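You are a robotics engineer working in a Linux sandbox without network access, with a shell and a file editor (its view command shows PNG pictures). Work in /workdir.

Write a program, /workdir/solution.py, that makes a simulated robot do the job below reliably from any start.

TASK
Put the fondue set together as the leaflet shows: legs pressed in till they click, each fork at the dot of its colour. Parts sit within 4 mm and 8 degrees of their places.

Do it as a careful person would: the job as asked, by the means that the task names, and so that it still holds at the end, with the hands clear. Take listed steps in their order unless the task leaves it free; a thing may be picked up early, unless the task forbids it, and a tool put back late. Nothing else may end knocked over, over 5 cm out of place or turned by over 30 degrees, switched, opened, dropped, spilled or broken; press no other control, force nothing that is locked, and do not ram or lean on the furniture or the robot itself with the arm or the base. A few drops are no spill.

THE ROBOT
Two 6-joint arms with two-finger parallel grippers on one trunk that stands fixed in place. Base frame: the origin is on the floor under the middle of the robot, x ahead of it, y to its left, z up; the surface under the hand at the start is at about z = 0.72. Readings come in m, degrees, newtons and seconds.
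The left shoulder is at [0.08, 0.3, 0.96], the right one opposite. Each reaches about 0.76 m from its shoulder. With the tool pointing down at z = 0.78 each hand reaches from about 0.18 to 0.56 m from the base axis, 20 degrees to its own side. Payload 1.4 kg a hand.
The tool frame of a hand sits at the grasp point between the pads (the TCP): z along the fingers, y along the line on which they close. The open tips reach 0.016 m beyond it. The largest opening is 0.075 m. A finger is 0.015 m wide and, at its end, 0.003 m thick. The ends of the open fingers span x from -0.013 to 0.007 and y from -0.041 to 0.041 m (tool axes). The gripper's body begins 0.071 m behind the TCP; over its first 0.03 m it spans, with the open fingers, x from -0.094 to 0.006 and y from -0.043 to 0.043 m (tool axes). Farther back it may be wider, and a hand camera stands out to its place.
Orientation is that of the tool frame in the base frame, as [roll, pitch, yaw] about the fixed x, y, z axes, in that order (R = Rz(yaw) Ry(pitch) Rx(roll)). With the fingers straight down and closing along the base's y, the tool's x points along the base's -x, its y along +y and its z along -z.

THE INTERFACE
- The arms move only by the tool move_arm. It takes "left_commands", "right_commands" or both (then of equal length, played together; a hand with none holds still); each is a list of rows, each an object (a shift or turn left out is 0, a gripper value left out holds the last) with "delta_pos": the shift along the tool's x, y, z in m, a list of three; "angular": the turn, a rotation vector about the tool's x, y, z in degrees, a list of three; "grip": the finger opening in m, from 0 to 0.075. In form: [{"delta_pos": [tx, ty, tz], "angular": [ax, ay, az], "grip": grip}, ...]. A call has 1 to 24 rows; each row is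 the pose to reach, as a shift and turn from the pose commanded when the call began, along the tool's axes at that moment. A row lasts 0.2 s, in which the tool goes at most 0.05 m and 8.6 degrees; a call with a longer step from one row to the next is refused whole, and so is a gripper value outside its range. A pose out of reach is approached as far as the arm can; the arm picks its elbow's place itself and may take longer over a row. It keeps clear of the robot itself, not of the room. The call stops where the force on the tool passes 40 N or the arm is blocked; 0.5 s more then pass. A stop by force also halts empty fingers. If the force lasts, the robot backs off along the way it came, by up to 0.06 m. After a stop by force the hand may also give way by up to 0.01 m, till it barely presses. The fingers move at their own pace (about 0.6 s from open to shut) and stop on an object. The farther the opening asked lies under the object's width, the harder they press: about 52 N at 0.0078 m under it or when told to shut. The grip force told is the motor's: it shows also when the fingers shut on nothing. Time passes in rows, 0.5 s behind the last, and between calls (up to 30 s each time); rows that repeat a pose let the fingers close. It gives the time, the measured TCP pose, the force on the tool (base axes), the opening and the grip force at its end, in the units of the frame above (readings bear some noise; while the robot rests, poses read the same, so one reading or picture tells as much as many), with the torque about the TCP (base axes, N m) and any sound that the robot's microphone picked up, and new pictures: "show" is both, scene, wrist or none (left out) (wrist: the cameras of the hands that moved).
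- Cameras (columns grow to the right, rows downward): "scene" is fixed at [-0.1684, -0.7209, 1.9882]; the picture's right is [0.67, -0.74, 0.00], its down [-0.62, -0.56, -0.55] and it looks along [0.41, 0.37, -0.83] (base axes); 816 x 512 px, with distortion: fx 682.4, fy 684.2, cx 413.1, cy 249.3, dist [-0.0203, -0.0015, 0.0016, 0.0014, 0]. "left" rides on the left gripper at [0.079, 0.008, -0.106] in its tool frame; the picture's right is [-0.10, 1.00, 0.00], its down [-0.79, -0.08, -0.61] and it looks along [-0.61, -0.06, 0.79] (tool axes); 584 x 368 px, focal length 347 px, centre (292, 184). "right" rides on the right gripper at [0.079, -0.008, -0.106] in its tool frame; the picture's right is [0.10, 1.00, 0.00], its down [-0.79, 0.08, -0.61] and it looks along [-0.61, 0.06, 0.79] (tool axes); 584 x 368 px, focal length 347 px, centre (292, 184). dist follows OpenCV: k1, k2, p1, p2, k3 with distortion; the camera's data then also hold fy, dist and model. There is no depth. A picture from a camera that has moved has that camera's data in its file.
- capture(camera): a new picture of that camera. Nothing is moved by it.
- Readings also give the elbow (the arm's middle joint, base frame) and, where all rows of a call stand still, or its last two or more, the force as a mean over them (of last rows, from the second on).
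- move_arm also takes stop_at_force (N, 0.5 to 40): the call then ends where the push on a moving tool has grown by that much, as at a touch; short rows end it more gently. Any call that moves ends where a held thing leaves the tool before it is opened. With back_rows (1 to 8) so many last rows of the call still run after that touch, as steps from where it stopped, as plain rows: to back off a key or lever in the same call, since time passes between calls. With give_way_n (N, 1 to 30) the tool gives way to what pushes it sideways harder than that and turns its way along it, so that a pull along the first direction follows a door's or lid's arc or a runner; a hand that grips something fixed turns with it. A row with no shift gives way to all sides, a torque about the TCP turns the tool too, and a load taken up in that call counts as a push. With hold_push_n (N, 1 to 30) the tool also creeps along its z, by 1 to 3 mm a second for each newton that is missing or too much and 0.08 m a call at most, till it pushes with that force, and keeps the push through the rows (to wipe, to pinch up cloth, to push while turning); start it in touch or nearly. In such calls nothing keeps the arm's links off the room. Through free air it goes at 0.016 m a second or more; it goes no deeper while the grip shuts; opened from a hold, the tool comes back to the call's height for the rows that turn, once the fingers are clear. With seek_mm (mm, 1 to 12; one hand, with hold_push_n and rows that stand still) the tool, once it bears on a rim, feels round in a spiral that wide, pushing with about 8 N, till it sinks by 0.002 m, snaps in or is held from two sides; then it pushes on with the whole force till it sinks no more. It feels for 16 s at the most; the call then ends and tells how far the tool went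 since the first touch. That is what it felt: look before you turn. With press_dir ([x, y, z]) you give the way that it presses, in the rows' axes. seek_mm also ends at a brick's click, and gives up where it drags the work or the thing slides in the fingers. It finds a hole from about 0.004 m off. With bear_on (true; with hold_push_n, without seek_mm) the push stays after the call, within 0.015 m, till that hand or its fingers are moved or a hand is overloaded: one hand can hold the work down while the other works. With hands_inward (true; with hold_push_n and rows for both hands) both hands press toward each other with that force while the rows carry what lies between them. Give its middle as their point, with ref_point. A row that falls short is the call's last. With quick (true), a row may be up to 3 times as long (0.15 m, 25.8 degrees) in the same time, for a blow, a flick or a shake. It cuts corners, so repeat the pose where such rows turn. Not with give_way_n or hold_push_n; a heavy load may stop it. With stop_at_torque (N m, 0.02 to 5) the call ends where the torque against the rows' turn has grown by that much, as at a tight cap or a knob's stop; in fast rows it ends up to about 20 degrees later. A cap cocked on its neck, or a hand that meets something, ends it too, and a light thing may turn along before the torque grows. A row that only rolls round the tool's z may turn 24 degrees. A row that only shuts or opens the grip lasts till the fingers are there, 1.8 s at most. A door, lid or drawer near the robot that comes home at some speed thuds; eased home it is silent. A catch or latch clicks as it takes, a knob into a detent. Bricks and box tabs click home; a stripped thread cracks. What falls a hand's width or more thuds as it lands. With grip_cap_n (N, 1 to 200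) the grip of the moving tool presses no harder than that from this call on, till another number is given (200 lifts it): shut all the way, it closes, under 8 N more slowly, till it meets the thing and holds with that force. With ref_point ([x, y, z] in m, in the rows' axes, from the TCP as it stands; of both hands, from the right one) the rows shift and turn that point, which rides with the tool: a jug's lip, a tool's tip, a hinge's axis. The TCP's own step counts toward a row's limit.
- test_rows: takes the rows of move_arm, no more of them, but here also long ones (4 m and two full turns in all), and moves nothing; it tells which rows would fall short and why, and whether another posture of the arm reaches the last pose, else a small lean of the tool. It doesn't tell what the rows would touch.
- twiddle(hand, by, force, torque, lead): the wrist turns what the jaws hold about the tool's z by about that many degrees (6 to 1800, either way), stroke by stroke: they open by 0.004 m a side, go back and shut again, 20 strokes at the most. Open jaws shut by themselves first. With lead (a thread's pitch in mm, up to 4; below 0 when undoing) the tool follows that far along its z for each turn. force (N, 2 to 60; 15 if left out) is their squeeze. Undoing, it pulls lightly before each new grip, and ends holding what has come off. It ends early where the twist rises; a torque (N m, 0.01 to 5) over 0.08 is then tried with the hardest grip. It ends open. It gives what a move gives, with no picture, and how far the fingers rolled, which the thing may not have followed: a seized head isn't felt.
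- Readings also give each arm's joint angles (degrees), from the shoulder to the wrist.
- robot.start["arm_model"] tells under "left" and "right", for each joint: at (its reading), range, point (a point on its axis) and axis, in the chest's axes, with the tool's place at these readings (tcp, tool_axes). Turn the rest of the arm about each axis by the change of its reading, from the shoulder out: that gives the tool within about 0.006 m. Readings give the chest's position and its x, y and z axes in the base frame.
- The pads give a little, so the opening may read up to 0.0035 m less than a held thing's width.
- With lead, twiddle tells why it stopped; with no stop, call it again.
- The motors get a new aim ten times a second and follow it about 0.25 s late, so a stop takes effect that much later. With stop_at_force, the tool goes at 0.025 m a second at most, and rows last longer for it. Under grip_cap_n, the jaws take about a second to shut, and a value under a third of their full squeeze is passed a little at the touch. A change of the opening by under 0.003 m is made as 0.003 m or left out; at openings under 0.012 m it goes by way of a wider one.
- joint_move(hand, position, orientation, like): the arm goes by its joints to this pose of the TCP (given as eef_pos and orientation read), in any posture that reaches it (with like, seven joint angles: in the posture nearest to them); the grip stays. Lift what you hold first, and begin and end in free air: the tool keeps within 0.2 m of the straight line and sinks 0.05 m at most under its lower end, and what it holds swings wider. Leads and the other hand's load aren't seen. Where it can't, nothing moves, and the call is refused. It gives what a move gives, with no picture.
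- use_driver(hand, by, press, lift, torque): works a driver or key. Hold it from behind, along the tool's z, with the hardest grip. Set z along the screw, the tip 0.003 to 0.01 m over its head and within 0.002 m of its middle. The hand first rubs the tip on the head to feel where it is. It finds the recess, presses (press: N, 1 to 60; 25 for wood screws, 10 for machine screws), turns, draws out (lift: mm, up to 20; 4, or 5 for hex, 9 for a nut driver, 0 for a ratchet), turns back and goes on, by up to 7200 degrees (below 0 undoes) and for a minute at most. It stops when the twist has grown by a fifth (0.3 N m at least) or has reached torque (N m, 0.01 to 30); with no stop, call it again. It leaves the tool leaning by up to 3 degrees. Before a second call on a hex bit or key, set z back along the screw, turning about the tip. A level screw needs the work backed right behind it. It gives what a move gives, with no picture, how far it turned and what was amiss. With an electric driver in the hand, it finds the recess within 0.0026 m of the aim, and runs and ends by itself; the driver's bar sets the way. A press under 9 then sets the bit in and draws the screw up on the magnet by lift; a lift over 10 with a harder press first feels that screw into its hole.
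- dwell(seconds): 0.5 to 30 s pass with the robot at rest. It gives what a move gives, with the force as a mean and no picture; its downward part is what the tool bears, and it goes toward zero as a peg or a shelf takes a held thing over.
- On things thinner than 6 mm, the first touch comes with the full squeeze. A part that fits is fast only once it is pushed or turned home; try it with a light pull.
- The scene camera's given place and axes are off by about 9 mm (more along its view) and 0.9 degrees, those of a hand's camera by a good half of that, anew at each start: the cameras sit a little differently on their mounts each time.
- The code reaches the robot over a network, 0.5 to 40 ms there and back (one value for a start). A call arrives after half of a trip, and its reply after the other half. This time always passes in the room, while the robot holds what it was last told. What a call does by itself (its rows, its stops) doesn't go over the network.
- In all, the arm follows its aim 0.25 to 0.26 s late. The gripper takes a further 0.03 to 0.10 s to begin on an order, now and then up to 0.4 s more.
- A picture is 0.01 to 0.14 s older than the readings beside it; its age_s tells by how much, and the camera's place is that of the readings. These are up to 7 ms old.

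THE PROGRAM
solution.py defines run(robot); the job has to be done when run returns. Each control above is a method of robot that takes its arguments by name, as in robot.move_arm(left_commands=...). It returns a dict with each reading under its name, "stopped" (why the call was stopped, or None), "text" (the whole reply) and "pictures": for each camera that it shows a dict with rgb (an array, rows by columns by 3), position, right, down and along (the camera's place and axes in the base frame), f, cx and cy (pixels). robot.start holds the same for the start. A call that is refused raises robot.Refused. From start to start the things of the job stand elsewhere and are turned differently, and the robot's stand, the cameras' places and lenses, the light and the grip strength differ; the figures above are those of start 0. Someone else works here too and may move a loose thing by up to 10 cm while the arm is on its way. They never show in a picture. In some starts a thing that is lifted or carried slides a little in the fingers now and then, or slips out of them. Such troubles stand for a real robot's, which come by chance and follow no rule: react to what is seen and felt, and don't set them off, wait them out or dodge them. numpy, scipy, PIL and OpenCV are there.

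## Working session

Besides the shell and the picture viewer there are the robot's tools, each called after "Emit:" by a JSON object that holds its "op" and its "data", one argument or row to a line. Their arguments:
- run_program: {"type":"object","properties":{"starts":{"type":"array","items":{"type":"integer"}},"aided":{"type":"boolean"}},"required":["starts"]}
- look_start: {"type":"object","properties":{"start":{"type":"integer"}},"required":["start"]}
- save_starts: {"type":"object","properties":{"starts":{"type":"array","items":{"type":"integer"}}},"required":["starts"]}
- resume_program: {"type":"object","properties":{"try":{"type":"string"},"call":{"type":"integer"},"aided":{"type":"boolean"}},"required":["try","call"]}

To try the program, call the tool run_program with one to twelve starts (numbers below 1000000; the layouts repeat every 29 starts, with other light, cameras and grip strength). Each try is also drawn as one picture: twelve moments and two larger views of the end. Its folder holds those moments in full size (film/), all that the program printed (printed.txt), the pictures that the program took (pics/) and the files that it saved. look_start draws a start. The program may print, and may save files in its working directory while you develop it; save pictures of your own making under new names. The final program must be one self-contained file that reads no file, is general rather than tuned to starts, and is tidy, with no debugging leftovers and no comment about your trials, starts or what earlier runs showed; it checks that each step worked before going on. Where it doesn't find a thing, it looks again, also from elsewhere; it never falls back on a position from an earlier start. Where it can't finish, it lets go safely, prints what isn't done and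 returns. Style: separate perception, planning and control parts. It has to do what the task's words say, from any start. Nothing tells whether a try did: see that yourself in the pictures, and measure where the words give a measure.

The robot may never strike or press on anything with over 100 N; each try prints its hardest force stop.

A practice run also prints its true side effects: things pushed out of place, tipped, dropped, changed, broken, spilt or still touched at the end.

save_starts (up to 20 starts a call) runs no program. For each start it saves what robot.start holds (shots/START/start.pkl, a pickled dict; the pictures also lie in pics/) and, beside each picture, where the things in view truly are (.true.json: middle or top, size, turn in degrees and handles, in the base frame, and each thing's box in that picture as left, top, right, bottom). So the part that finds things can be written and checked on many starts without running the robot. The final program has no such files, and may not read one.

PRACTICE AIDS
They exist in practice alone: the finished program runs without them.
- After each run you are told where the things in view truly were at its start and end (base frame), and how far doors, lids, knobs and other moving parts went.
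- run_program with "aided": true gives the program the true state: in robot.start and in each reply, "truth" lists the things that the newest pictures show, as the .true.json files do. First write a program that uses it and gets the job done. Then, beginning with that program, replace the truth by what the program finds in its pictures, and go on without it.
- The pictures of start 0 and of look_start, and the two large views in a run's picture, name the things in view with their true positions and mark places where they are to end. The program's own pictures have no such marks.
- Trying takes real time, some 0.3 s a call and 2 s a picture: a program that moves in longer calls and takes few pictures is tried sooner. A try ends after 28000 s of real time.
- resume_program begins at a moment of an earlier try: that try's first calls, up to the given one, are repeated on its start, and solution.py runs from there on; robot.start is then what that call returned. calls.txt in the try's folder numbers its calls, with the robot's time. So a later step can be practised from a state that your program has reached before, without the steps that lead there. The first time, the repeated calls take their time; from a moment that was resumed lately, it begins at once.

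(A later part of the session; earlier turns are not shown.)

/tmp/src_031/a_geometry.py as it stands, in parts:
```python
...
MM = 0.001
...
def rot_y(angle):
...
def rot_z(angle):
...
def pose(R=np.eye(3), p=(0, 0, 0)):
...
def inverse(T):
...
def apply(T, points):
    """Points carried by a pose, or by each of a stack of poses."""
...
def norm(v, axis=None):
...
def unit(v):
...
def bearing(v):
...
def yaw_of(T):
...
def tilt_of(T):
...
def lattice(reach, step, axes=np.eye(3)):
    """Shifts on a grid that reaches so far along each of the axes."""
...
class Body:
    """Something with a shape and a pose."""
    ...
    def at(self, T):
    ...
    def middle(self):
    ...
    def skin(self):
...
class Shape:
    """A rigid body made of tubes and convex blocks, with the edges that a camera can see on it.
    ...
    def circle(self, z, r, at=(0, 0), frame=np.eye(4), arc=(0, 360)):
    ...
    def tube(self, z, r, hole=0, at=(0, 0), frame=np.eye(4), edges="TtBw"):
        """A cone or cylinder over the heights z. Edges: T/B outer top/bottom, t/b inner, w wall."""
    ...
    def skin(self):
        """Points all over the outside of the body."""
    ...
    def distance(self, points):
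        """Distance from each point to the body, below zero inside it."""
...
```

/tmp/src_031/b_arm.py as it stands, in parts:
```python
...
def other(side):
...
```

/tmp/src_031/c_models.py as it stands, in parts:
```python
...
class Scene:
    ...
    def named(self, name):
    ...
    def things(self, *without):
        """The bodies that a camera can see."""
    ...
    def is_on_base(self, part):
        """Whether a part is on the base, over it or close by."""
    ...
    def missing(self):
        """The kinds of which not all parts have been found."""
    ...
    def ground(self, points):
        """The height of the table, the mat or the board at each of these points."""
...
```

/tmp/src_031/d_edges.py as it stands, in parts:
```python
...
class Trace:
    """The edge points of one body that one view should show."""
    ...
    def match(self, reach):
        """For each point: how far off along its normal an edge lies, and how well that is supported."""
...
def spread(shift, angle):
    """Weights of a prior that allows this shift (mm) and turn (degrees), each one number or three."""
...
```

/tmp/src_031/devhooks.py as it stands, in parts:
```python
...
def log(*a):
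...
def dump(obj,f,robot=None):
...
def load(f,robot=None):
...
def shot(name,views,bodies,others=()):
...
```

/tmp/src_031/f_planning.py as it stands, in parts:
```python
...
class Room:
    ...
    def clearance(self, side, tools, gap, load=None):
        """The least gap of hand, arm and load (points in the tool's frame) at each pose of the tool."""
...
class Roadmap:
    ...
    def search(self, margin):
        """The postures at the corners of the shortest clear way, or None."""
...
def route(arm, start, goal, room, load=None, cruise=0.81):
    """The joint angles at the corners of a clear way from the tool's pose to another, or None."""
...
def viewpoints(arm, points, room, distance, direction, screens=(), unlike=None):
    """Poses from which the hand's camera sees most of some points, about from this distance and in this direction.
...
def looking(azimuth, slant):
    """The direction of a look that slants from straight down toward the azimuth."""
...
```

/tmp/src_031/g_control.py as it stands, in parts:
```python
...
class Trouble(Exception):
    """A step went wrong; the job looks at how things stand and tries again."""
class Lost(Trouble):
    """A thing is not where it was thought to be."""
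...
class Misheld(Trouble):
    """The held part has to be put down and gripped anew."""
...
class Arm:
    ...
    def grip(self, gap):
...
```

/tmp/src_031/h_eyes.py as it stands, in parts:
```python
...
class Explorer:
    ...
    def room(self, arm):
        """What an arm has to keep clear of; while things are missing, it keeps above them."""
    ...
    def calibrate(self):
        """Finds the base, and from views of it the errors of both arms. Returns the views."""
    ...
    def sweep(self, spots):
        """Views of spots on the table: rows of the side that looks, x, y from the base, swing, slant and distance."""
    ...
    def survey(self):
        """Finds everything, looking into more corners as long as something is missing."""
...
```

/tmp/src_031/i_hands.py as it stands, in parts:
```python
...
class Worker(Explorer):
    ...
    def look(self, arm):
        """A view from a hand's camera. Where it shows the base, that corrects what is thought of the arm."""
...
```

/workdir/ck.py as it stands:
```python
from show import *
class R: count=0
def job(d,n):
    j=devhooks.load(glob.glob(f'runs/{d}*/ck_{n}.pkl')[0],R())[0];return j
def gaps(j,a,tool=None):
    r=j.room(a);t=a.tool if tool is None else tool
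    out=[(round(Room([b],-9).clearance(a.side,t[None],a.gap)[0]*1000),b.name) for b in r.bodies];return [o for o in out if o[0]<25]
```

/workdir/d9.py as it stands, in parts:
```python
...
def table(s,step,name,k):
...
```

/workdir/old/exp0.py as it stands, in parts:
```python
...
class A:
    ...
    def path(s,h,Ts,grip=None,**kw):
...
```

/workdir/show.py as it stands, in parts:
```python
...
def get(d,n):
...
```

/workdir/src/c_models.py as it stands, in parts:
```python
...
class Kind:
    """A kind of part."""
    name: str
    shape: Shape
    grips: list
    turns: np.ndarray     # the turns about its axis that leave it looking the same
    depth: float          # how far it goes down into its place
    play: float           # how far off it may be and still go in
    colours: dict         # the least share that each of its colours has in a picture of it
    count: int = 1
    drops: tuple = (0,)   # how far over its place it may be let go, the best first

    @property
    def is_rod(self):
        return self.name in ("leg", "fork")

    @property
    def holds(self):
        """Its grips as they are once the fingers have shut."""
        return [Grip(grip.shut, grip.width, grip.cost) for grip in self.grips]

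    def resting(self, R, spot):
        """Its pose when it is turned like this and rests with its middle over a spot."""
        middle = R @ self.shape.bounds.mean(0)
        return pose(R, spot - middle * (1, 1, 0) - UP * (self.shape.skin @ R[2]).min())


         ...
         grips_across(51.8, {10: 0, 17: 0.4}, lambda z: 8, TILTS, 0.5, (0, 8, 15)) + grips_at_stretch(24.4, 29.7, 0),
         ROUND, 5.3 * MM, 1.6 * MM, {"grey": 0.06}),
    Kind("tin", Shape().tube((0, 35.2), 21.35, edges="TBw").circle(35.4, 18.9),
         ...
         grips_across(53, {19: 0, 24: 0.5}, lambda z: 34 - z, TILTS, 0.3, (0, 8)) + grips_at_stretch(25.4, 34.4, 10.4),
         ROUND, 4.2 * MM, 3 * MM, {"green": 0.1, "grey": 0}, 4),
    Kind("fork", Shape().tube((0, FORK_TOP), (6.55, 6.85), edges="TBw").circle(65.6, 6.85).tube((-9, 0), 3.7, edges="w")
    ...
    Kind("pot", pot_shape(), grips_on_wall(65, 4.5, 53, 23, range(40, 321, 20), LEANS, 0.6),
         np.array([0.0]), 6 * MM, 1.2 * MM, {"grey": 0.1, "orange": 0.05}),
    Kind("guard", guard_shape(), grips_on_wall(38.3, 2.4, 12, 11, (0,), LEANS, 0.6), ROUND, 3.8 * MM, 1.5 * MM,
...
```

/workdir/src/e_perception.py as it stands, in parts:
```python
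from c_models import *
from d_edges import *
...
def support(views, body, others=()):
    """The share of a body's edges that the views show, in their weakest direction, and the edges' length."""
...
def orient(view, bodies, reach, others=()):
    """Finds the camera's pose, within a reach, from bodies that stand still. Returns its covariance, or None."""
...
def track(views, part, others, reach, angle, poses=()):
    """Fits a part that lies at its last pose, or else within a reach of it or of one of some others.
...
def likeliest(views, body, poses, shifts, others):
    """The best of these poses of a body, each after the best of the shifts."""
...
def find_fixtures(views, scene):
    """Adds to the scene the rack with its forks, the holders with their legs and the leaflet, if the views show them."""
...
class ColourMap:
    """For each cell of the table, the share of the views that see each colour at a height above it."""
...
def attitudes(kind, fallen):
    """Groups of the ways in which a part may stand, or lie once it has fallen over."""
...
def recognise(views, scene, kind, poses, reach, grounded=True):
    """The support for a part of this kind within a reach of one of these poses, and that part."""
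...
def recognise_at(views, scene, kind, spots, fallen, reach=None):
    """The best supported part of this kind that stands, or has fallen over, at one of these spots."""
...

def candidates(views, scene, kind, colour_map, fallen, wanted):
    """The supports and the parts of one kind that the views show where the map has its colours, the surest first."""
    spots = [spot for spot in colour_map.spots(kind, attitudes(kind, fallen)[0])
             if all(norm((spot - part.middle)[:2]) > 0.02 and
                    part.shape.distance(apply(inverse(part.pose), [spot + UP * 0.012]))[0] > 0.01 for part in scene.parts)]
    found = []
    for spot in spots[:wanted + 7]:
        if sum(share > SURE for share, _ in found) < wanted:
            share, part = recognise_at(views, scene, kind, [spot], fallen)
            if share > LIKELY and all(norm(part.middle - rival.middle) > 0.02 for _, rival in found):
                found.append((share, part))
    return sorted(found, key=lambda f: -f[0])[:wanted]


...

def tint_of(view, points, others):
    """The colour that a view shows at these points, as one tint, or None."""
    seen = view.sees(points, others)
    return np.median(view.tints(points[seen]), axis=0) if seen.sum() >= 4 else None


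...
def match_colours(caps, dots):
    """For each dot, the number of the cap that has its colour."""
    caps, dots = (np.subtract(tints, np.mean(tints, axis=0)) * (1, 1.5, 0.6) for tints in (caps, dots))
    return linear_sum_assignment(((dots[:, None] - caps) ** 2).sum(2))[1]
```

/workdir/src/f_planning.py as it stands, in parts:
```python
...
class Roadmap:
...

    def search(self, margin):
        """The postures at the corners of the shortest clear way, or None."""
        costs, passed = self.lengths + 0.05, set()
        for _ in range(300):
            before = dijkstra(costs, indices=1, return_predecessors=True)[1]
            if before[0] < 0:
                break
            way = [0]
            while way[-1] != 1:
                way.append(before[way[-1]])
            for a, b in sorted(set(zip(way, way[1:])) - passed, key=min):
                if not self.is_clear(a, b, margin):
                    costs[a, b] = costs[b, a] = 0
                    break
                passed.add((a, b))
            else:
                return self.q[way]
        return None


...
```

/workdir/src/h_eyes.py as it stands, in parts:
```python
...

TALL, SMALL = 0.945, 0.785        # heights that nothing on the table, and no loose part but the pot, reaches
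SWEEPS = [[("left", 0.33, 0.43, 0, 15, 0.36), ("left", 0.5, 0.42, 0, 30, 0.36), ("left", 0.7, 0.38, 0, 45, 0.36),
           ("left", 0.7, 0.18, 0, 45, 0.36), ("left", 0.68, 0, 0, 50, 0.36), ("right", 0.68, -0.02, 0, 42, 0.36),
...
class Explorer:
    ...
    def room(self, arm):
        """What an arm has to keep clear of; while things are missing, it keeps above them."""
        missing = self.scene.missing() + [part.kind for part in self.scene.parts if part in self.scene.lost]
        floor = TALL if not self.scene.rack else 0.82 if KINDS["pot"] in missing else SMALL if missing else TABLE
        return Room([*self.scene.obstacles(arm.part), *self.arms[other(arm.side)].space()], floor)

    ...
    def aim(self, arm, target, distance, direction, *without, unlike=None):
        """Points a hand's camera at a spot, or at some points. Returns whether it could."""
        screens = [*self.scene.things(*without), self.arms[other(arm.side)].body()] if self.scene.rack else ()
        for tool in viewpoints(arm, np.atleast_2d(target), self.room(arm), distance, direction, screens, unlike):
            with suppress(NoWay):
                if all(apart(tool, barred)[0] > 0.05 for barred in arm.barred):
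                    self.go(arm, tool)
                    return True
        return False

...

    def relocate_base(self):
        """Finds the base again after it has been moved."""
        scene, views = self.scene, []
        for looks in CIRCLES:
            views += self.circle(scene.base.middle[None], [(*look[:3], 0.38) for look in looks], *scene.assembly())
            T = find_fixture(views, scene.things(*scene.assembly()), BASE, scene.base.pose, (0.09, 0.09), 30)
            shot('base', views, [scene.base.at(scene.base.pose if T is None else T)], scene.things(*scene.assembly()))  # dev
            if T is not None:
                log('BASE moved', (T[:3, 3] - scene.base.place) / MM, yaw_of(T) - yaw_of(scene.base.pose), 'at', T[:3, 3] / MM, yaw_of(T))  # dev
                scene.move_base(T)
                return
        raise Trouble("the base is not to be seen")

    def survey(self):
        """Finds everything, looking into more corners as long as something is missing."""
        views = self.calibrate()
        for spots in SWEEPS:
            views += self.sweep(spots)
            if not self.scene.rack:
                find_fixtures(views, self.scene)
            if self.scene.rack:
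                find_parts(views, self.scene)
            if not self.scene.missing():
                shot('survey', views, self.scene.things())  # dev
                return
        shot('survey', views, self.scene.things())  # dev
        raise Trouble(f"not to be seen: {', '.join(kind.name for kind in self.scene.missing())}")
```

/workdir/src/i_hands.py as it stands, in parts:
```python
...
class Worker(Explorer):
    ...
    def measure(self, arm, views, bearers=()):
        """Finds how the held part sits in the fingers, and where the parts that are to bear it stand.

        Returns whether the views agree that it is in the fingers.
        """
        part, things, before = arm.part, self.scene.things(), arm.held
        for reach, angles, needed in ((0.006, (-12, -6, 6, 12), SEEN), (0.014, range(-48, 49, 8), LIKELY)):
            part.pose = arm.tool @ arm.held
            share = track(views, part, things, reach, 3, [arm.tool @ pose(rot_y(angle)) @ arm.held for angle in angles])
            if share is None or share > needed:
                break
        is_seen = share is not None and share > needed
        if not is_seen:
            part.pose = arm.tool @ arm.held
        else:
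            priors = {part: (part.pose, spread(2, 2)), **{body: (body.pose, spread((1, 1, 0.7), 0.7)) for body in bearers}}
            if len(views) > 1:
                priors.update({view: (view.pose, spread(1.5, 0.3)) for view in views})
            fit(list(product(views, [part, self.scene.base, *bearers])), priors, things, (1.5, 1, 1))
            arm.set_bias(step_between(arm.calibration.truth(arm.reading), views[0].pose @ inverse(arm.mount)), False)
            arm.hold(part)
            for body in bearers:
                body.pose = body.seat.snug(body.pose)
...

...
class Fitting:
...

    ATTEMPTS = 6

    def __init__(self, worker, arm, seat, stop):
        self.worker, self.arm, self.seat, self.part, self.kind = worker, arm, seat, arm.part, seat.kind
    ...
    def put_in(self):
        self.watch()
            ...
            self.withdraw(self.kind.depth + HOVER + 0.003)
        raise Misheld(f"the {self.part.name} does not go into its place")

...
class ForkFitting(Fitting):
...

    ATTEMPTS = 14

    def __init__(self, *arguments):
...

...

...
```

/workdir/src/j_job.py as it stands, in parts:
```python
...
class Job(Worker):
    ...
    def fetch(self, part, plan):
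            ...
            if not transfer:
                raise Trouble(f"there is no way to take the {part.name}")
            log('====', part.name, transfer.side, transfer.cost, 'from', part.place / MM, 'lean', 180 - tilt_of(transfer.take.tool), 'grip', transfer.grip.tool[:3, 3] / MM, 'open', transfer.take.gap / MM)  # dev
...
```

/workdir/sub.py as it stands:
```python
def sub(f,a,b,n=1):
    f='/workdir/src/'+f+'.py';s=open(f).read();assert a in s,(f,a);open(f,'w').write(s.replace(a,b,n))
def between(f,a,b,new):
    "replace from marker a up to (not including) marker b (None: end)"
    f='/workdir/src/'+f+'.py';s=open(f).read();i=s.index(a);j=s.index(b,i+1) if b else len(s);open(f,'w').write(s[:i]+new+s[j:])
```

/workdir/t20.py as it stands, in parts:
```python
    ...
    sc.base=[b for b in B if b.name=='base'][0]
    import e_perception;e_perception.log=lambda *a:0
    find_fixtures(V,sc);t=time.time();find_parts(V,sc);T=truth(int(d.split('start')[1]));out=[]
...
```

View /workdir/v/a.png

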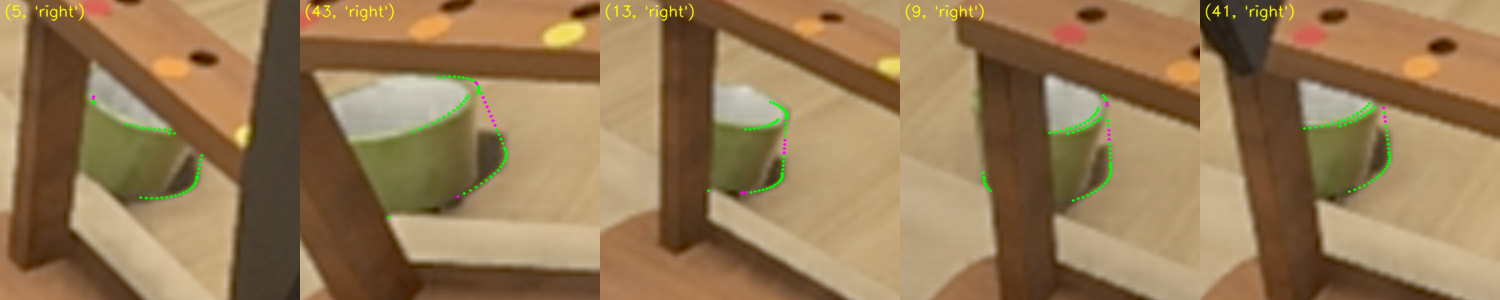

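```bash
cd /workdir; python3 - <<'E'
from sub import *
sub('c_models','''    drops: tuple = (0,)   # how far over its place it may be let go, the best first
''','''    drops: tuple = (0,)   # how far over its place it may be let go, the best first
    level: float = 0.011  # the height at which its colours show best from above
''')
sub('c_models','''1.6 * MM, {"grey": 0.06}),''','''1.6 * MM, {"grey": 0.06, "black": 0}, level=0.028),''')
sub('c_models','''{"green": 0.1, "grey": 0}, 4),''','''{"green": 0.1, "grey": 0}, 4, level=0.028),''')
sub('c_models','''{"grey": 0.1, "orange": 0.05}),''','''{"grey": 0.1, "orange": 0.05}, level=0.04),''')
between('e_perception','def candidates(','def tint_of','''def open_spots(scene, kind, colour_map, fallen):
    """The spots where a map has the colours of a kind and no known part stands."""
    return [spot for spot in colour_map.spots(kind, attitudes(kind, fallen)[0])
            if all(norm((spot - part.middle)[:2]) > 0.02 and
                   part.shape.distance(apply(inverse(part.pose), [spot + UP * 0.012]))[0] > 0.01 for part in scene.parts)]


def candidates(views, scene, kind, colour_map, fallen, wanted):
    """The supports and the parts of one kind that the views show where the map has its colours, the surest first."""
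    found = []
    for spot in open_spots(scene, kind, colour_map, fallen)[:wanted + 7]:
        if sum(share > SURE for share, _ in found) < wanted:
            share, part = recognise_at(views, scene, kind, [spot], fallen)
            if share > LIKELY and all(norm(part.middle - rival.middle) > 0.02 for _, rival in found):
                found.append((share, part))
    return sorted(found, key=lambda f: -f[0])[:wanted]


def find_parts(views, scene):
    """Adds to the scene the missing parts that the views show standing on the table."""
    maps = {}
    for kind in map(KINDS.get, ("pot", "guard", "ring", "cover", "tin", "cup", "burner", "snuffer")):
        if kind in scene.missing():
            maps[kind.level] = maps.get(kind.level) or ColourMap(views, scene, kind.level)
            wanted = kind.count - len(scene.named(kind.name))
            scene.parts += [part for _, part in candidates(views, scene, kind, maps[kind.level], False, wanted)]


def find_again(views, scene, kind, poses):
    """The support and the pose of a part that has got away: at one of some poses, under the first of them, or anywhere."""
    def findings():
        for T in poses:
            yield recognise(views, scene, kind, [T], 0.012, False)
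        colour_map = ColourMap(views, scene, kind.level)
        spots = np.array(sorted(lattice((0.05, 0.05, 0), 0.05), key=norm)) + Body(kind.shape, poses[0]).middle
        spots[:, 2] = scene.ground(spots)
        ways = (True,) if kind.name == "fork" else (False, True)
        for fallen in ways:
            yield from candidates(views, scene, kind, colour_map, fallen, 1)
        for fallen in ways:
            yield recognise_at(views, scene, kind, spots, fallen, 0.027)

    best = 0.0, None
    for share, part in findings():
        log('  finding', share, part and part.place / MM, part and tilt_of(part.pose))  # dev
        if share > best[0]:
            best = share, part.pose
        if share > SURE:
            break
    return best


''')
sub('e_perception','''    """For each dot, the number of the cap that has its colour."""
    caps, dots = (np.subtract(tints, np.mean(tints, axis=0)) * (1, 1.5, 0.6) for tints in (caps, dots))''','''    """For each dot, the number of the cap that has its hue. Brightness tells nothing, as either may lie in a shadow."""
    caps, dots = (np.subtract(tints, np.mean(tints, axis=0)) * (1, 2.5, 0) for tints in (caps, dots))''')
E
(python3 t20.py $(head -14 /tmp/sv.txt) > s1.txt &  python3 t20.py $(tail -14 /tmp/sv.txt) > s2.txt; wait); cat s1.txt s2.txt
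```

```text
022_start38 24 missing [] ['ring e13 t0/0', 'cup e2 t21/21'] 9
022_start46 24 missing [] ['ring e13 t0/0'] 10
022_start54 24 missing [] ['ring e10 t1/0'] 9
023_start52 24 missing [] ['ring e11 t0/0', 'burner e2 t16/13'] 11
023_start53 24 missing [] ['ring e11 t0/0', 'tin e1 t18/20', 'burner e3 t13/11'] 8
023_start58 24 missing [] ['ring e10 t0/0', 'tin e0 t26/26', 'cup e3 t21/21', 'cup e302 t1/0'] 11
023_start75 24 missing [] ['ring e13 t0/0'] 10
024_start59 32 missing [] ['ring e9 t0/0', 'cover e5 t9/10', 'tin e1 t14/15', 'burner e4 t12/10'] 8
024_start77 24 missing [] ['ring e11 t1/0', 'cup e1 t12/14'] 7
024_start81 24 missing [] ['ring e12 t1/0', 'burner e2 t16/13'] 7
024_start82 24 missing [] ['ring e11 t1/0', 'tin e2 t20/20', 'burner e2 t15/11'] 7
024_start86 24 missing [] ['ring e12 t0/0', 'cup e3 t16/18', 'burner e2 t14/13'] 8
026_start106 24 missing [] ['ring e12 t1/0', 'cup e1 t12/14'] 10
026_start110 24 missing [] ['ring e12 t0/0', 'burner e2 t15/13'] 11
026_start111 24 missing [] ['ring e11 t0/0', 'tin e1 t19/20', 'burner e3 t14/11'] 11
026_start115 27 missing [] ['ring e12 t1/0', 'cup e3 t15/18', 'burner e1 t16/13'] 10
026_start88 32 missing [] ['ring e9 t0/0', 'cover e3 t9/10', 'tin e2 t14/15', 'burner e4 t11/10'] 10
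030_start117 24 missing [] ['ring e10 t0/0', 'cover e4 t10/10', 'tin e1 t14/15', 'burner e2 t13/10'] 10
030_start118 24 missing [] ['ring e12 t1/0', 'burner e2 t15/14'] 9
030_start135 24 missing [] ['ring e11 t1/0', 'cup e2 t12/14'] 7
030_start140 24 missing [] ['ring e11 t0/0', 'tin e2 t19/20', 'burner e4 t12/11'] 9
030_start144 24 missing [] ['ring e12 t0/0', 'cup e1 t16/18', 'burner e2 t14/13'] 6
031_start119 32 missing [] ['ring e12 t0/0', 'cup e2 t23/23', 'burner e3 t15/15', 'snuffer e1 t32/33'] 13
031_start124 24 missing [] ['ring e11 t0/0', 'burner e2 t15/14'] 7
031_start130 24 missing [] ['ring e12 t1/0', 'tin e1 t24/25'] 10
031_start132 24 missing [] ['pot e2 t8/8', 'ring e10 t0/0', 'cup e3 t12/14'] 21
031_start137 24 missing [] ['ring e12 t0/0', 'snuffer e1 t22/32'] 11
031_start142 24 missing [] ['ring e13 t0/0', 'tin e1 t21/22', 'cup e2 t24/24'] 10
```

```bash
cd /workdir; sed -n 163,300p src/a_geometry.py; cat > t22.py <<'E'
from show import *
import re,pickle,time
rows=[]
for f in sorted(glob.glob('runs/0[23]*/log.txt')):
    d=f.split('/')[1]
    if int(d[:3])<22: continue
    kind=None;m=None;k=0
    for l in open(f):
        g=re.match(r'\[(\d+)\] (\S+) (.*)',l)
        if not g: continue
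        n,w,r=int(g[1]),g[2],g[3]
        if w=='====': kind=r.split()[0];k+=1
        if kind!='fork': continue
        vec=lambda:np.array(eval(re.search(r'\[.*?\]',r)[0]))
        if w=='measure': m=n
        if w=='settled': s=vec()
        if w=='pecked': rows.append((d,k,m,s,vec()[2]<100))
pickle.dump(rows,open('/tmp/pecks.pkl','wb'));print(len(rows),sum(r[4] for r in rows))
E
python3 t22.py
```

```text
class Shape:
    """A rigid body made of tubes and convex blocks, with the edges that a camera can see on it.

    The builder methods take millimetres; everything else is in metres.
    """

    def __init__(self):
        self.tubes, self.blocks, self.walls = [], [], []
        self.points, self.tangents = np.zeros((0, 3)), np.zeros((0, 3))
        self.spacing = np.zeros(0)

    def _edge(self, points, tangents, length):
        self.points = np.vstack([self.points, points])
        self.tangents = np.vstack([self.tangents, tangents])
        self.spacing = np.r_[self.spacing, np.full(len(points), length / len(points))]
        return self

    def circle(self, z, r, at=(0, 0), frame=np.eye(4), arc=(0, 360)):
        span = np.radians(arc[1] - arc[0])
        count = 8 * int(np.clip(round(span * r / 18), 2, 12))
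        a = np.radians(arc[0]) + span * (np.arange(count) + 0.5) / count
        points = np.c_[at[0] + r * np.cos(a), at[1] + r * np.sin(a), np.full(count, z)] * MM
        tangents = np.c_[-np.sin(a), np.cos(a), 0 * a]
        return self._edge(apply(frame, points), tangents @ frame[:3, :3].T, span * r * MM)

    def line(self, *corners, frame=np.eye(4)):
        corners = apply(frame, np.array(corners, float) * MM)
        for a, b in zip(corners, corners[1:]):
            count = 4 * int(np.clip(round(norm(b - a) / 0.012), 1, 10))
            along = (np.arange(count)[:, None] + 0.5) / count
            self._edge(a + (b - a) * along, np.tile(unit(b - a), (count, 1)), norm(b - a))
        return self

    def tube(self, z, r, hole=0, at=(0, 0), frame=np.eye(4), edges="TtBw"):
        """A cone or cylinder over the heights z. Edges: T/B outer top/bottom, t/b inner, w wall."""
        r, hole = np.broadcast_to(r, 2), np.broadcast_to(hole, 2)
        for letter, height, radius in zip("BTbt", [*z, *z], [*r, *hole]):
            if letter in edges and radius > 0:
                self.circle(height, radius, at, frame)
        centred = frame @ pose(p=(at[0] * MM, at[1] * MM, 0))
        self.tubes.append((inverse(centred), np.r_[z, r, hole] * MM))
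        if "w" in edges:
            self.walls.append((centred, np.r_[z, r] * MM))
        return self

    def block(self, corners, frame=np.eye(4)):
        corners = apply(frame, np.array(corners, float) * MM)
        planes = np.unique(ConvexHull(corners).equations.round(7), axis=0)
        self.blocks.append((planes, corners))
        return self

    def box(self, x, y, z, frame=np.eye(4), edges=True):
        corners = list(product(x, y, z))
        if edges:
            for i, bit in product(range(8), (1, 2, 4)):
                if not i & bit:
                    self.line(corners[i], corners[i | bit], frame=frame)
        return self.block(corners, frame)

    def joined(self, shape, frame):
        """Adds another shape at a pose."""
        self.tubes += [(back @ inverse(frame), sizes) for back, sizes in shape.tubes]
        self.walls += [(frame @ centred, sizes) for centred, sizes in shape.walls]
        self.points = np.vstack([self.points, apply(frame, shape.points)])
        self.tangents = np.vstack([self.tangents, shape.tangents @ frame[:3, :3].T])
        self.spacing = np.r_[self.spacing, shape.spacing]
        for _, corners in shape.blocks:
            self.block(corners / MM, frame)
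        return self

    @cached_property
    def skin(self):
        """Points all over the outside of the body."""
        points = []
        for frame, (z0, z1, r0, r1, _, _) in self.tubes:
            for share in np.linspace(0, 1, 2 + int((z1 - z0) / 0.012)):
                r = r0 + (r1 - r0) * share
                a = np.linspace(0, 2 * np.pi, 4 + int(r / 0.0015), endpoint=False)
                ring = np.c_[r * np.cos(a), r * np.sin(a), 0 * a + z0 + (z1 - z0) * share]
                points.append(apply(inverse(frame), ring))
        for _, corners in self.blocks:
            points += [np.linspace(a, b, 2 + int(norm(b - a) / 0.015)) for a, b in combinations(corners, 2)]
        return np.unique(np.vstack(points).round(5), axis=0)

    @cached_property
    def bounds(self):
        return np.array([self.skin.min(0) - MM, self.skin.max(0) + MM])

    @cached_property
    def radius(self):
        """The radius of a ball round the body's middle that holds it."""
        return norm(self.skin - self.bounds.mean(0), axis=1).max() + MM

    def outline(self, eye):
        """Edge points, their tangents and spacing, with the walls' outlines as seen from the eye."""
        points, tangents, spacing = [self.points], [self.tangents], [self.spacing]
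        for frame, (z0, z1, r0, r1) in self.walls:
            e = (eye - frame[:3, 3]) @ frame[:3, :3]
            cosine = (r0 + (r1 - r0) * (e[2] - z0) / (z1 - z0)) / max(np.hypot(e[0], e[1]), 1e-6)
            if abs(cosine) > 0.97:
                continue
            count = int(np.clip((z1 - z0) / 0.002, 3, 30))
            along = (np.arange(count)[:, None] + 0.5) / count
            for side in (1, -1):
                out = heading(bearing(e) + side * np.degrees(np.arccos(cosine)))
                a, b = apply(frame, [out * r0 + UP * z0, out * r1 + UP * z1])
                points.append(a + (b - a) * along)
                tangents.append(np.tile(unit(b - a), (count, 1)))
                spacing.append(np.full(count, (z1 - z0) / count))
        return np.vstack(points), np.vstack(tangents), np.concatenate(spacing)

    def hides(self, eye, points, grow=-0.3 * MM):
        """Which points lie behind this body, grown by a margin, as seen from the eye."""
        hidden = np.zeros(len(points), bool)
        for frame, (z0, z1, r0, r1, h0, h1) in self.tubes:
            p = apply(frame, points)
            d = apply(frame, eye) - p
            dz = np.where(np.abs(d[:, 2]) < 1e-9, 1e-9, d[:, 2])
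            ta, tb = (z0 - grow - p[:, 2]) / dz, (z1 + grow - p[:, 2]) / dz
            t0, t1 = np.maximum(np.minimum(ta, tb), 0), np.minimum(np.maximum(ta, tb), 1)
            slope = (r1 - r0) / (z1 - z0)
            r, dr = r0 + grow + slope * (p[:, 2] - z0), slope * dz
            a = d[:, 0] ** 2 + d[:, 1] ** 2 - dr ** 2
            b = p[:, 0] * d[:, 0] + p[:, 1] * d[:, 1] - r * dr
            t = np.array([t0, t1, np.clip(-b / np.where(np.abs(a) < 1e-12, 1e-12, a), t0, t1)])
            radial = np.hypot(p[:, 0] + t * d[:, 0], p[:, 1] + t * d[:, 1])
            hit = (t0 < t1) & (radial < r + t * dr).any(0)
            if h0 or h1:
                hit &= (radial > h0 - grow + (h1 - h0) * (p[:, 2] + t * dz - z0) / (z1 - z0)).any(0)
            hidden |= hit
        for planes, _ in self.blocks:
            outside = points @ planes[:, :3].T + planes[:, 3] - grow
            rate = (eye - points) @ planes[:, :3].T
            t = -outside / np.where(np.abs(rate) < 1e-12, 1e-12, rate)
            enter = np.where(rate <= -1e-12, t, 0).max(1, initial=0)
            leave = np.where(rate > -1e-12, t, 1).min(1, initial=1)
            hidden |= enter < leave
        return hidden
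199 88
```

```bash
cd /workdir; cat > t23.py <<'E'
from show import *
import pickle,time
from t17 import strip
def forkshape(tines):
    s=(Shape().tube((0, FORK_TOP), (6.55, 6.85), edges="TBw").circle(65.6, 6.85).tube((-9, 0), 3.7, edges="w")
         .tube((-17, -9), (1.6, 3.7), edges="w").tube((-90, -17), 1.6, edges="w"))
    for x in (-2.6,2.6): s.tube((-114,-96),(.6,.95),at=(x,0),edges="w")
    return s
TINED=forkshape(1);PR=Shape()
for x in (-2.6,2.6): PR.tube((-114,-96),(.6,.95),at=(x,0),edges="w")
def refine(V,f,base,O):
    O=[o for o in O if o is not f];start=f.pose
    tool=V[0].pose@V[0].screens[0][1];held=inverse(tool)@start
    b=Body(f.shape,start)
    scanned=likeliest(V,b,[tool@pose(rot_y(a))@held for a in range(-12,13,2)],lattice(.004,.001),O)
    best=None
    for st,doubt in ((start,0),(scanned,.02)):
        b=Body(f.shape,st);fit([(v,b) for v in V],{b:(st,spread(2.4,3))},O,(2,1.5,1));s=support(V,b,O)[0]-doubt
        if not best or s>best[0]: best=s,b.pose
    st=best[1];res=[]
    for roll in range(0,180,20):
        T=st@pose(rot_z(roll));b=Body(TINED,T)
        fit([(v,b) for v in V],{b:(T,spread(1,(1,1,10)))},O,(1.5,1,1))
        fl=np.sum([Trace(v,Body(PR,b.pose),O).support() for v in V[1:]],axis=(0,2))
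        res.append((fl[0]/(fl[1]+10),b.pose))
    res.sort(key=lambda r:-r[0])
    return res[0][1],res[0][0],res[len(res)//2][0],st
if __name__=='__main__':
    rows=pickle.load(open('/tmp/pecks.pkl','rb'));out=[];part=int(sys.argv[1])
    for d,k,m,s,ok in rows[part::2]:
        try: V,B,O,_=get(d,m)
        except Exception: continue
        if len(V)<3: continue
        f=B[0];t=time.time();T,sc,med,st=refine(V,f,B[1],O);tip=UP*FORK_TIP*MM
        out.append((d,k,m,s,ok,(apply(T,tip)-apply(f.pose,tip))/MM,(apply(st,tip)-apply(f.pose,tip))/MM,T,sc,med,time.time()-t))
    pickle.dump(out,open(f'/tmp/ref{part}.pkl','wb'))
E
(python3 t23.py 0 & python3 t23.py 1; wait); cat > t24.py <<'E'
from show import *
import pickle
R=sorted(pickle.load(open('/tmp/ref0.pkl','rb'))+pickle.load(open('/tmp/ref1.pkl','rb')),key=lambda r:r[:3])
last=None
for d,k,m,s,ok,dn,ds,T,sc,med,t in R:
    if (d,k)!=last: print(f'\n{d[:3]}{d[9:]} {k}',end=': ');last=(d,k)
    o=(s+dn)[:2];u=unit(T[:2,0]);print(f"[{'+' if ok else '-'} old{norm(s[:2]):.1f} u{o@u:.1f} v{o@(-u[1],u[0]):.1f} r{yaw_of(T)%180:.0f} {sc:.2f}]",end=' ')
print(np.mean([r[-1] for r in R]))
for name,fn in (('old',lambda r:norm(r[3][:2])),('scan',lambda r:norm((r[3]+r[6])[:2])),('tined',lambda r:norm((r[3]+r[5])[:2])),('u',lambda r:abs((r[3]+r[5])[:2]@unit(r[7][:2,0])))):
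    x=np.array([fn(r) for r in R]);ok=np.array([r[4] for r in R])
    print(name,[f'{a}-{b}: {ok[(x>=a)&(x<b)].sum()}/{((x>=a)&(x<b)).sum()}' for a,b in ((0,.7),(.7,1.2),(1.2,1.8),(1.8,2.5),(2.5,4),(4,99))])
E
python3 t24.py | tail -48 | cut -c1-420
```

```text
030117 23: [+ old0.5 u-0.3 v-0.5 r129 0.77] 
030117 24: [- old0.8 u-0.4 v-0.5 r143 0.67] [- old2.4 u1.8 v1.9 r130 0.63] [- old1.2 u-0.2 v1.2 r145 0.62] [- old0.5 u0.7 v-0.3 r143 0.67] [- old1.2 u0.9 v-0.8 r131 0.69] [- old1.9 u-1.2 v-0.9 r131 0.68] [- old2.8 u1.3 v2.6 r142 0.64] [- old1.3 u1.4 v-0.0 r144 0.70] [- old1.8 u-1.5 v0.7 r131 0.67] [- old1.5 u0.5 v-1.3 r131 0.75] [- old1.6 u1.4 v1.3 r144 0.65] [- old1.6 u1.8 v-0.5 r143 0.67] [- old2.4 u-2.0 v1.7 r129 
030117 25: [+ old0.2 u-0.2 v-0.1 r152 0.61] 
030117 27: [- old0.2 u-0.0 v-0.0 r133 0.68] [- old1.3 u-1.2 v0.1 r146 0.67] [- old0.0 u-0.1 v0.2 r110 0.61] [- old0.5 u0.1 v0.5 r107 0.65] [- old2.0 u1.0 v-1.6 r132 0.65] [- old1.6 u-1.5 v-0.5 r95 0.69] [- old1.9 u-0.7 v1.8 r92 0.68] [- old0.9 u0.6 v-0.4 r130 0.66] [- old2.8 u2.7 v-0.0 r146 0.68] [+ old3.5 u0.3 v-3.4 r94 0.70] 
030118 20: [+ old0.5 u0.2 v-0.5 r145 0.72] 
030118 22: [+ old0.1 u-0.2 v0.2 r8 0.69] 
030118 23: [- old1.1 u0.0 v1.2 r149 0.78] [- old1.3 u-0.8 v-1.0 r152 0.70] [- old0.9 u0.6 v-0.3 r151 0.73] [- old1.1 u-0.9 v-0.1 r142 0.68] [- old1.3 u1.3 v0.3 r150 0.72] [- old2.2 u-0.3 v2.3 r151 0.72] [- old2.0 u1.0 v-1.6 r141 0.69] [- old1.6 u-1.5 v0.6 r153 0.69] [- old0.5 u0.4 v0.4 r147 0.67] [- old3.0 u3.1 v0.3 r148 0.69] [- old1.7 u-1.2 v-1.0 r143 0.60] [- old3.4 u0.4 v3.6 r129 0.66] [- old2.2 u2.2 v-1.1 r148 0
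030118 28: [+ old0.9 u0.8 v-0.5 r93 0.82] 
030118 30: [+ old0.1 u0.2 v0.1 r148 0.73] 
030118 31: [- old0.9 u0.1 v0.9 r149 0.67] [- old0.6 u0.2 v-0.5 r149 0.65] [+ old1.7 u-1.8 v-0.5 r149 0.68] 
030135 20: [+ old1.3 u1.6 v-0.3 r11 0.78] 
030135 21: [+ old1.1 u0.6 v-0.6 r152 0.76] 
030135 23: [+ old0.4 u-0.6 v0.0 r1 0.73] 
030135 24: [+ old0.2 u-0.3 v-0.0 r141 0.62] 
030135 26: [- old1.2 u-1.2 v0.6 r140 0.60] [- old1.6 u3.0 v3.6 r138 0.68] [+ old1.6 u1.1 v0.9 r139 0.64] 
030135 28: [+ old1.3 u-0.3 v1.4 r129 0.68] 
030140 19: [+ old2.1 u-1.7 v-1.2 r12 0.80] 
030140 21: [+ old2.6 u2.6 v-0.0 r30 0.76] 
030144 19: [+ old0.7 u0.5 v0.3 r33 0.77] 
030144 21: [+ old0.8 u-0.9 v-0.3 r53 0.81] 
031124 18: [+ old1.3 u1.2 v-0.2 r31 0.77] 
031124 19: [+ old1.1 u-0.4 v-0.9 r150 0.63] 
031124 21: [+ old0.3 u-0.2 v-0.2 r10 0.72] 
031124 23: [+ old0.8 u-0.8 v0.0 r135 0.74] 
031124 24: [+ old0.5 u-0.5 v0.1 r151 0.66] 
031124 27: [+ old0.5 u0.3 v-0.3 r134 0.73] 
031132 22: [+ old0.7 u-0.6 v0.1 r8 0.71] 
031132 24: [- old0.4 u0.7 v-0.0 r145 0.48] [- old1.6 u0.6 v6.0 r154 0.75] [- old1.1 u-0.8 v-0.2 r145 0.64] [- old1.9 u4.0 v5.2 r146 0.69] [+ old1.8 u-0.5 v-1.6 r145 0.71] 
031132 26: [- old0.7 u0.0 v0.8 r136 0.63] [- old0.9 u0.9 v-0.8 r106 0.79] [- old0.6 u-0.7 v0.6 r158 0.46] [+ old1.3 u1.3 v-0.5 r170 0.71] 
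031132 28: [+ old1.0 u-0.0 v-0.9 r139 0.67] 
031132 30: [- old0.3 u0.1 v0.1 r130 0.65] [- old1.3 u-0.7 v1.4 r66 0.58] [- old1.1 u0.8 v-0.6 r64 0.62] [- old1.4 u-1.4 v0.8 r167 0.59] [+ old1.4 u1.5 v-0.6 r148 0.67] 
031132 31: [- old1.0 u-0.7 v-1.2 r169 0.61] [+ old1.6 u-0.5 v0.7 r131 0.59] [- old1.4 u-1.3 v0.1 r136 0.47] [- old0.8 u-0.2 v0.3 r116 0.57] [- old1.2 u0.7 v-0.2 r117 0.60] [- old2.2 u-2.3 v-1.8 r116 0.34] [- old1.0 u0.7 v0.1 r31 0.30] [+ old1.5 u0.6 v-1.0 r39 0.29] [+ old1.3 u-0.9 v-0.6 r159 0.79] [- old2.3 u-2.3 v-0.2 r175 0.58] [- old1.1 u-0.5 v-0.3 r170 0.47] [- old1.8 u2.1 v1.0 r154 0.68] [- old1.8 u1.2 v0.6 r60 
031137 15: [- old1.5 u0.5 v1.6 r164 0.72] [- old1.0 u0.7 v0.0 r31 0.78] [- old0.7 u-0.2 v1.1 r31 0.77] [- old1.9 u-1.1 v2.3 r32 0.75] [+ old1.1 u0.2 v-0.7 r30 0.82] 
031137 16: [+ old0.8 u-0.9 v0.5 r152 0.77] 
031137 18: [- old0.2 u-0.2 v0.0 r83 0.67] [+ old0.6 u-0.1 v0.6 r19 0.73] 
031137 19: [+ old0.2 u0.1 v-0.1 r144 0.71] 
031137 20: [+ old0.4 u-0.4 v0.0 r133 0.61] 
031137 21: [+ old0.9 u0.8 v0.4 r150 0.72] 
031142 17: [+ old2.0 u-1.8 v-0.6 r12 0.79] 
031142 18: [+ old0.9 u0.2 v0.9 r53 0.74] 
031142 20: [+ old0.3 u0.3 v0.1 r164 0.81] 
031142 22: [+ old0.4 u-0.2 v0.1 r144 0.72] 
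031142 24: [+ old2.1 u1.2 v2.1 r123 0.63] 
031142 25: [+ old0.4 u0.2 v0.4 r161 0.70] 0.9926173662898516
old ['0-0.7: 36/67', '0.7-1.2: 22/49', '1.2-1.8: 16/40', '1.8-2.5: 9/27', '2.5-4: 3/10', '4-99: 1/5']
scan ['0-0.7: 38/68', '0.7-1.2: 22/50', '1.2-1.8: 16/36', '1.8-2.5: 7/24', '2.5-4: 3/12', '4-99: 1/8']
tined ['0-0.7: 36/64', '0.7-1.2: 25/53', '1.2-1.8: 15/38', '1.8-2.5: 7/20', '2.5-4: 3/15', '4-99: 1/8']
u ['0-0.7: 53/107', '0.7-1.2: 22/50', '1.2-1.8: 10/24', '1.8-2.5: 0/9', '2.5-4: 1/5', '4-99: 1/3']
```

```bash
cd /workdir; python3 - <<'E'
from sub import *
sub('i_hands','''        for reach, angles, needed in ((0.006, (-12, -6, 6, 12), SEEN), (0.014, range(-48, 49, 8), LIKELY)):
            part.pose = arm.tool @ arm.held
            share = track(views, part, things, reach, 3, [arm.tool @ pose(rot_y(angle)) @ arm.held for angle in angles])
''','''        step = 2 if part.kind.is_rod else 6
        for reach, swing, needed in ((0.006, 12, SEEN), (0.014, 48, LIKELY)):
            part.pose = arm.tool @ arm.held
            share = track(views, part, things, reach, 3, arm.tool @ pose(rot_y(np.arange(-swing, swing + 1, step))) @ arm.held)
''')
sub('i_hands','''    ATTEMPTS = 6

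    def __init__(self, worker, arm''','''    ATTEMPTS, FAILURE = 6, Misheld

    def __init__(self, worker, arm''')
sub('i_hands','''raise Misheld(f"the {self.part.name} does not go into its place")''','''raise self.FAILURE(f"the {self.part.name} does not go into its place")''')
sub('i_hands','''    ATTEMPTS = 14
''','''    ATTEMPTS, FAILURE = 10, Trouble       # it would roll away if it were put down
''')
sub('h_eyes','''        screens = [*self.scene.things(*without), self.arms[other(arm.side)].body()] if self.scene.rack else ()
''','''        screens = [*self.scene.things(*without), self.arms[other(arm.side)].body()] if self.scene.rack else ()
        if not arm.part and arm.gap < 0.06 and self.room(arm).clearance(arm.side, arm.tool[None], OPEN)[0] > 0.008:
            arm.grip(OPEN)        # the camera looks between the fingers
''')
sub('h_eyes','''        floor = TALL if not self.scene.rack else 0.82 if KINDS["pot"] in missing else SMALL if missing else TABLE
''','''        floor = max([TABLE, *(HEIGHTS.get(kind.name, SMALL) for kind in missing)]) if self.scene.rack else TALL
''')
sub('h_eyes','''TALL, SMALL = 0.945, 0.785        # heights that nothing on the table, and no loose part but the pot, reaches
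''','''TALL, SMALL = 0.945, 0.785        # heights that nothing on the table, and no small part, reaches
HEIGHTS = {"pot": 0.82, "leg": 0.835}
''')
between('h_eyes','    def search(self','    def relocate_base','''    def verify(self, kind, T, scene):
        """Looks from near by at what seemed to be a part at this pose. Returns the pose that it then has, or None."""
        body = Body(kind.shape, T)
        views = self.circle(body.skin[::len(body.skin) // 9], [(*look[:3], 0.25) for look in CIRCLES[0]])
        share, part = recognise(views, scene, kind, [T], 0.006, False)
        log('  verify', share, part.place / MM)  # dev
        shot('verify', views, [part], scene.things())  # dev
        return part.pose if share else None

    def search(self, part, poses):
        """Finds a part again: from several sides where it was last seen, then all over the table."""
        scene, views = self.scene, []
        rest = copy(scene)
        rest.parts = [known for known in scene.parts if known is not part]
        spot = np.r_[part.middle[:2], scene.ground([part.middle])] + lattice((0.04, 0.04, 0), 0.04)
        if scene.is_on_base(part):
            spot = np.vstack([spot, part.skin[::len(part.skin) // 9]])
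        for n, looks in enumerate(CIRCLES + SWEEPS):
            for view in self.circle(spot, looks, part) if n < len(CIRCLES) else self.sweep(looks):
                if scene.is_on_base(part):
                    orient(view, [scene.base], 0.012, scene.things())
                views.append(view)
            share, T = find_again(views, rest, part.kind, [part.pose, *poses])
            shot('search', views[-6:], [part.at(T)] if share else [], rest.things())  # dev
            if 0 < share < SURE:
                T = self.verify(part.kind, T, rest)
            if T is not None:
                part.pose = T
                log('FOUND', part.name, share, part.place / MM, tilt_of(part.pose))  # dev
                return
        raise Trouble(f"the {part.name} is nowhere to be seen")

''')
between('h_eyes','    def survey(self',None,'''    def survey(self):
        """Finds everything, looking into more corners, and then closely at likely spots, as long as something is missing."""
        scene, views = self.scene, self.calibrate()
        for spots in SWEEPS:
            if scene.missing():
                views += self.sweep(spots)
                if not scene.rack:
                    find_fixtures(views, scene)
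                if scene.rack:
                    find_parts(views, scene)
        for kind in scene.missing() if scene.rack else ():
            for spot in open_spots(scene, kind, ColourMap(views, scene, kind.level), False)[:3]:
                if kind in scene.missing():
                    views += self.circle(spot[None], CIRCLES[0])
                    find_parts(views, scene)
        shot('survey', views, scene.things())  # dev
        if scene.missing():
            raise Trouble(f"not to be seen: {', '.join(kind.name for kind in scene.missing())}")
''')
sub('j_job','''                raise Trouble(f"there is no way to take the {part.name}")''','''                raise Lost(part, f"there is no way to take the {part.name}")''')
E
sed -n 30,60p src/a_geometry.py; cat > t25.py <<'E'
from show import *
import ck,time
d,n=sys.argv[1:3];j=ck.job(d,sys.argv[3]);sc=j.scene
V,B,O,_=get(d,n);name=sys.argv[4]
part=[p for p in sc.lost if p.name==name][0];rest=copy(sc);rest.parts=[p for p in sc.parts if p is not part]
t=time.time();print(find_again(V,rest,part.kind,[part.pose,part.origin]),time.time()-t)
E
python3 t25.py 031_start130 306 306 leg;  python3 t25.py 031_start130 316 306 leg
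```

```text
    """Rotation vector, in degrees, of a rotation matrix."""
    return Rotation.from_matrix(R).as_rotvec(degrees=True)


def _rotation(angle, i, j):
    R = np.tile(np.eye(3), np.shape(angle) + (1, 1))
    R[..., i, i] = R[..., j, j] = np.cos(np.radians(angle))
    R[..., j, i] = np.sin(np.radians(angle))
    R[..., i, j] = -R[..., j, i]
    return R


def rot_x(angle):
    return _rotation(angle, 1, 2)


def rot_y(angle):
    return _rotation(angle, 2, 0)


def rot_z(angle):
    return _rotation(angle, 0, 1)


def pose(R=np.eye(3), p=(0, 0, 0)):
    T = np.zeros(np.broadcast_shapes(np.shape(R)[:-2], np.shape(p)[:-1]) + (4, 4))
    T[..., :3, :3], T[..., :3, 3], T[..., 3, 3] = R, p, 1
    return T


def inverse(T):
  finding 0.00 [507.2,135.3,797.0] 1.60
  finding 0.00 [580.4,311.3,729.8] 0.19
  finding 0.00 None None
  finding 0.00 None None
(0.0, None) 0.2654850482940674
  finding 0.00 [519.2,126.3,792.0] 1.60
  finding 0.00 [588.3,300.1,723.7] 1.40
  finding 0.80 [523.0,183.1,729.0] 0.48
(0.8020548158230639, array([[ 0.98, -0.18, -0.01,  0.52],
       [ 0.18,  0.98, -0.  ,  0.18],
       [ 0.01, -0.  ,  1.  ,  0.73],
       [ 0.  ,  0.  ,  0.  ,  1.  ]])) 1.4358773231506348
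```

```bash
cd /workdir; cat > t26.py <<'E'
from show import *
import ck
j=ck.job('031_start130',306);sc=j.scene;part=sc.lost[0]
for a in j.arms.values(): a.barred=getattr(a,'barred',[])
spot = np.r_[part.middle[:2], sc.ground([part.middle])] + lattice((0.04, 0.04, 0), 0.04)
if sc.is_on_base(part): spot = np.vstack([spot, part.skin[::len(part.skin) // 9]]);print('on base')
arm=j.arms['left'];print(arm.tool[:3,3],ck.gaps(j,arm),arm.barred)
for _,swing,slant,dist in CIRCLES[0]:
    m=spot.mean(0);vp=viewpoints(arm,spot,j.room(arm),dist,looking(bearing(m-SHOULDER['left'])+swing,slant),[*sc.things(part),j.arms['right'].body()])
    print([(t[:3,3].round(3),route(arm,arm.tool,t,j.room(arm)) is not None) for t in vp])
print(sorted(j.arms,key=lambda s:norm(m-SHOULDER[s])))
E
python3 t26.py; grep -n -E '^30[6-9]|^31[0-6]' runs/031_start130/calls.txt | cut -c1-100; python3 - <<'E'
import sys;sys.path.insert(0,'/workdir')
from show import *
for n in (306,316): print([v.tag for v in get('031_start130',n)[0]])
E
```

```text
[0.5  0.14 0.86] [(-5, 'leg')] []
[(array([0.46, 0.14, 0.9 ]), False), (array([0.46, 0.15, 0.9 ]), False), (array([0.43, 0.15, 0.88]), False)]
[(array([0.44, 0.1 , 0.88]), False), (array([0.45, 0.09, 0.88]), False), (array([0.43, 0.11, 0.88]), False)]
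[(array([0.46, 0.2 , 0.88]), False), (array([0.47, 0.2 , 0.88]), False), (array([0.45, 0.19, 0.88]), False)]
['left', 'right']
306:306 461.1 s dwell
307:307 474.7 s move_arm
308:308 480.2 s move_arm
309:309 480.2 s capture
310:310 482.1 s move_arm
311:311 482.1 s capture
312:312 487.6 s move_arm
313:313 490.6 s move_arm
314:314 490.7 s capture
315:315 493.2 s move_arm
316:316 493.3 s capture
[]
[(309, 'right'), (311, 'right'), (314, 'left'), (316, 'left')]
```

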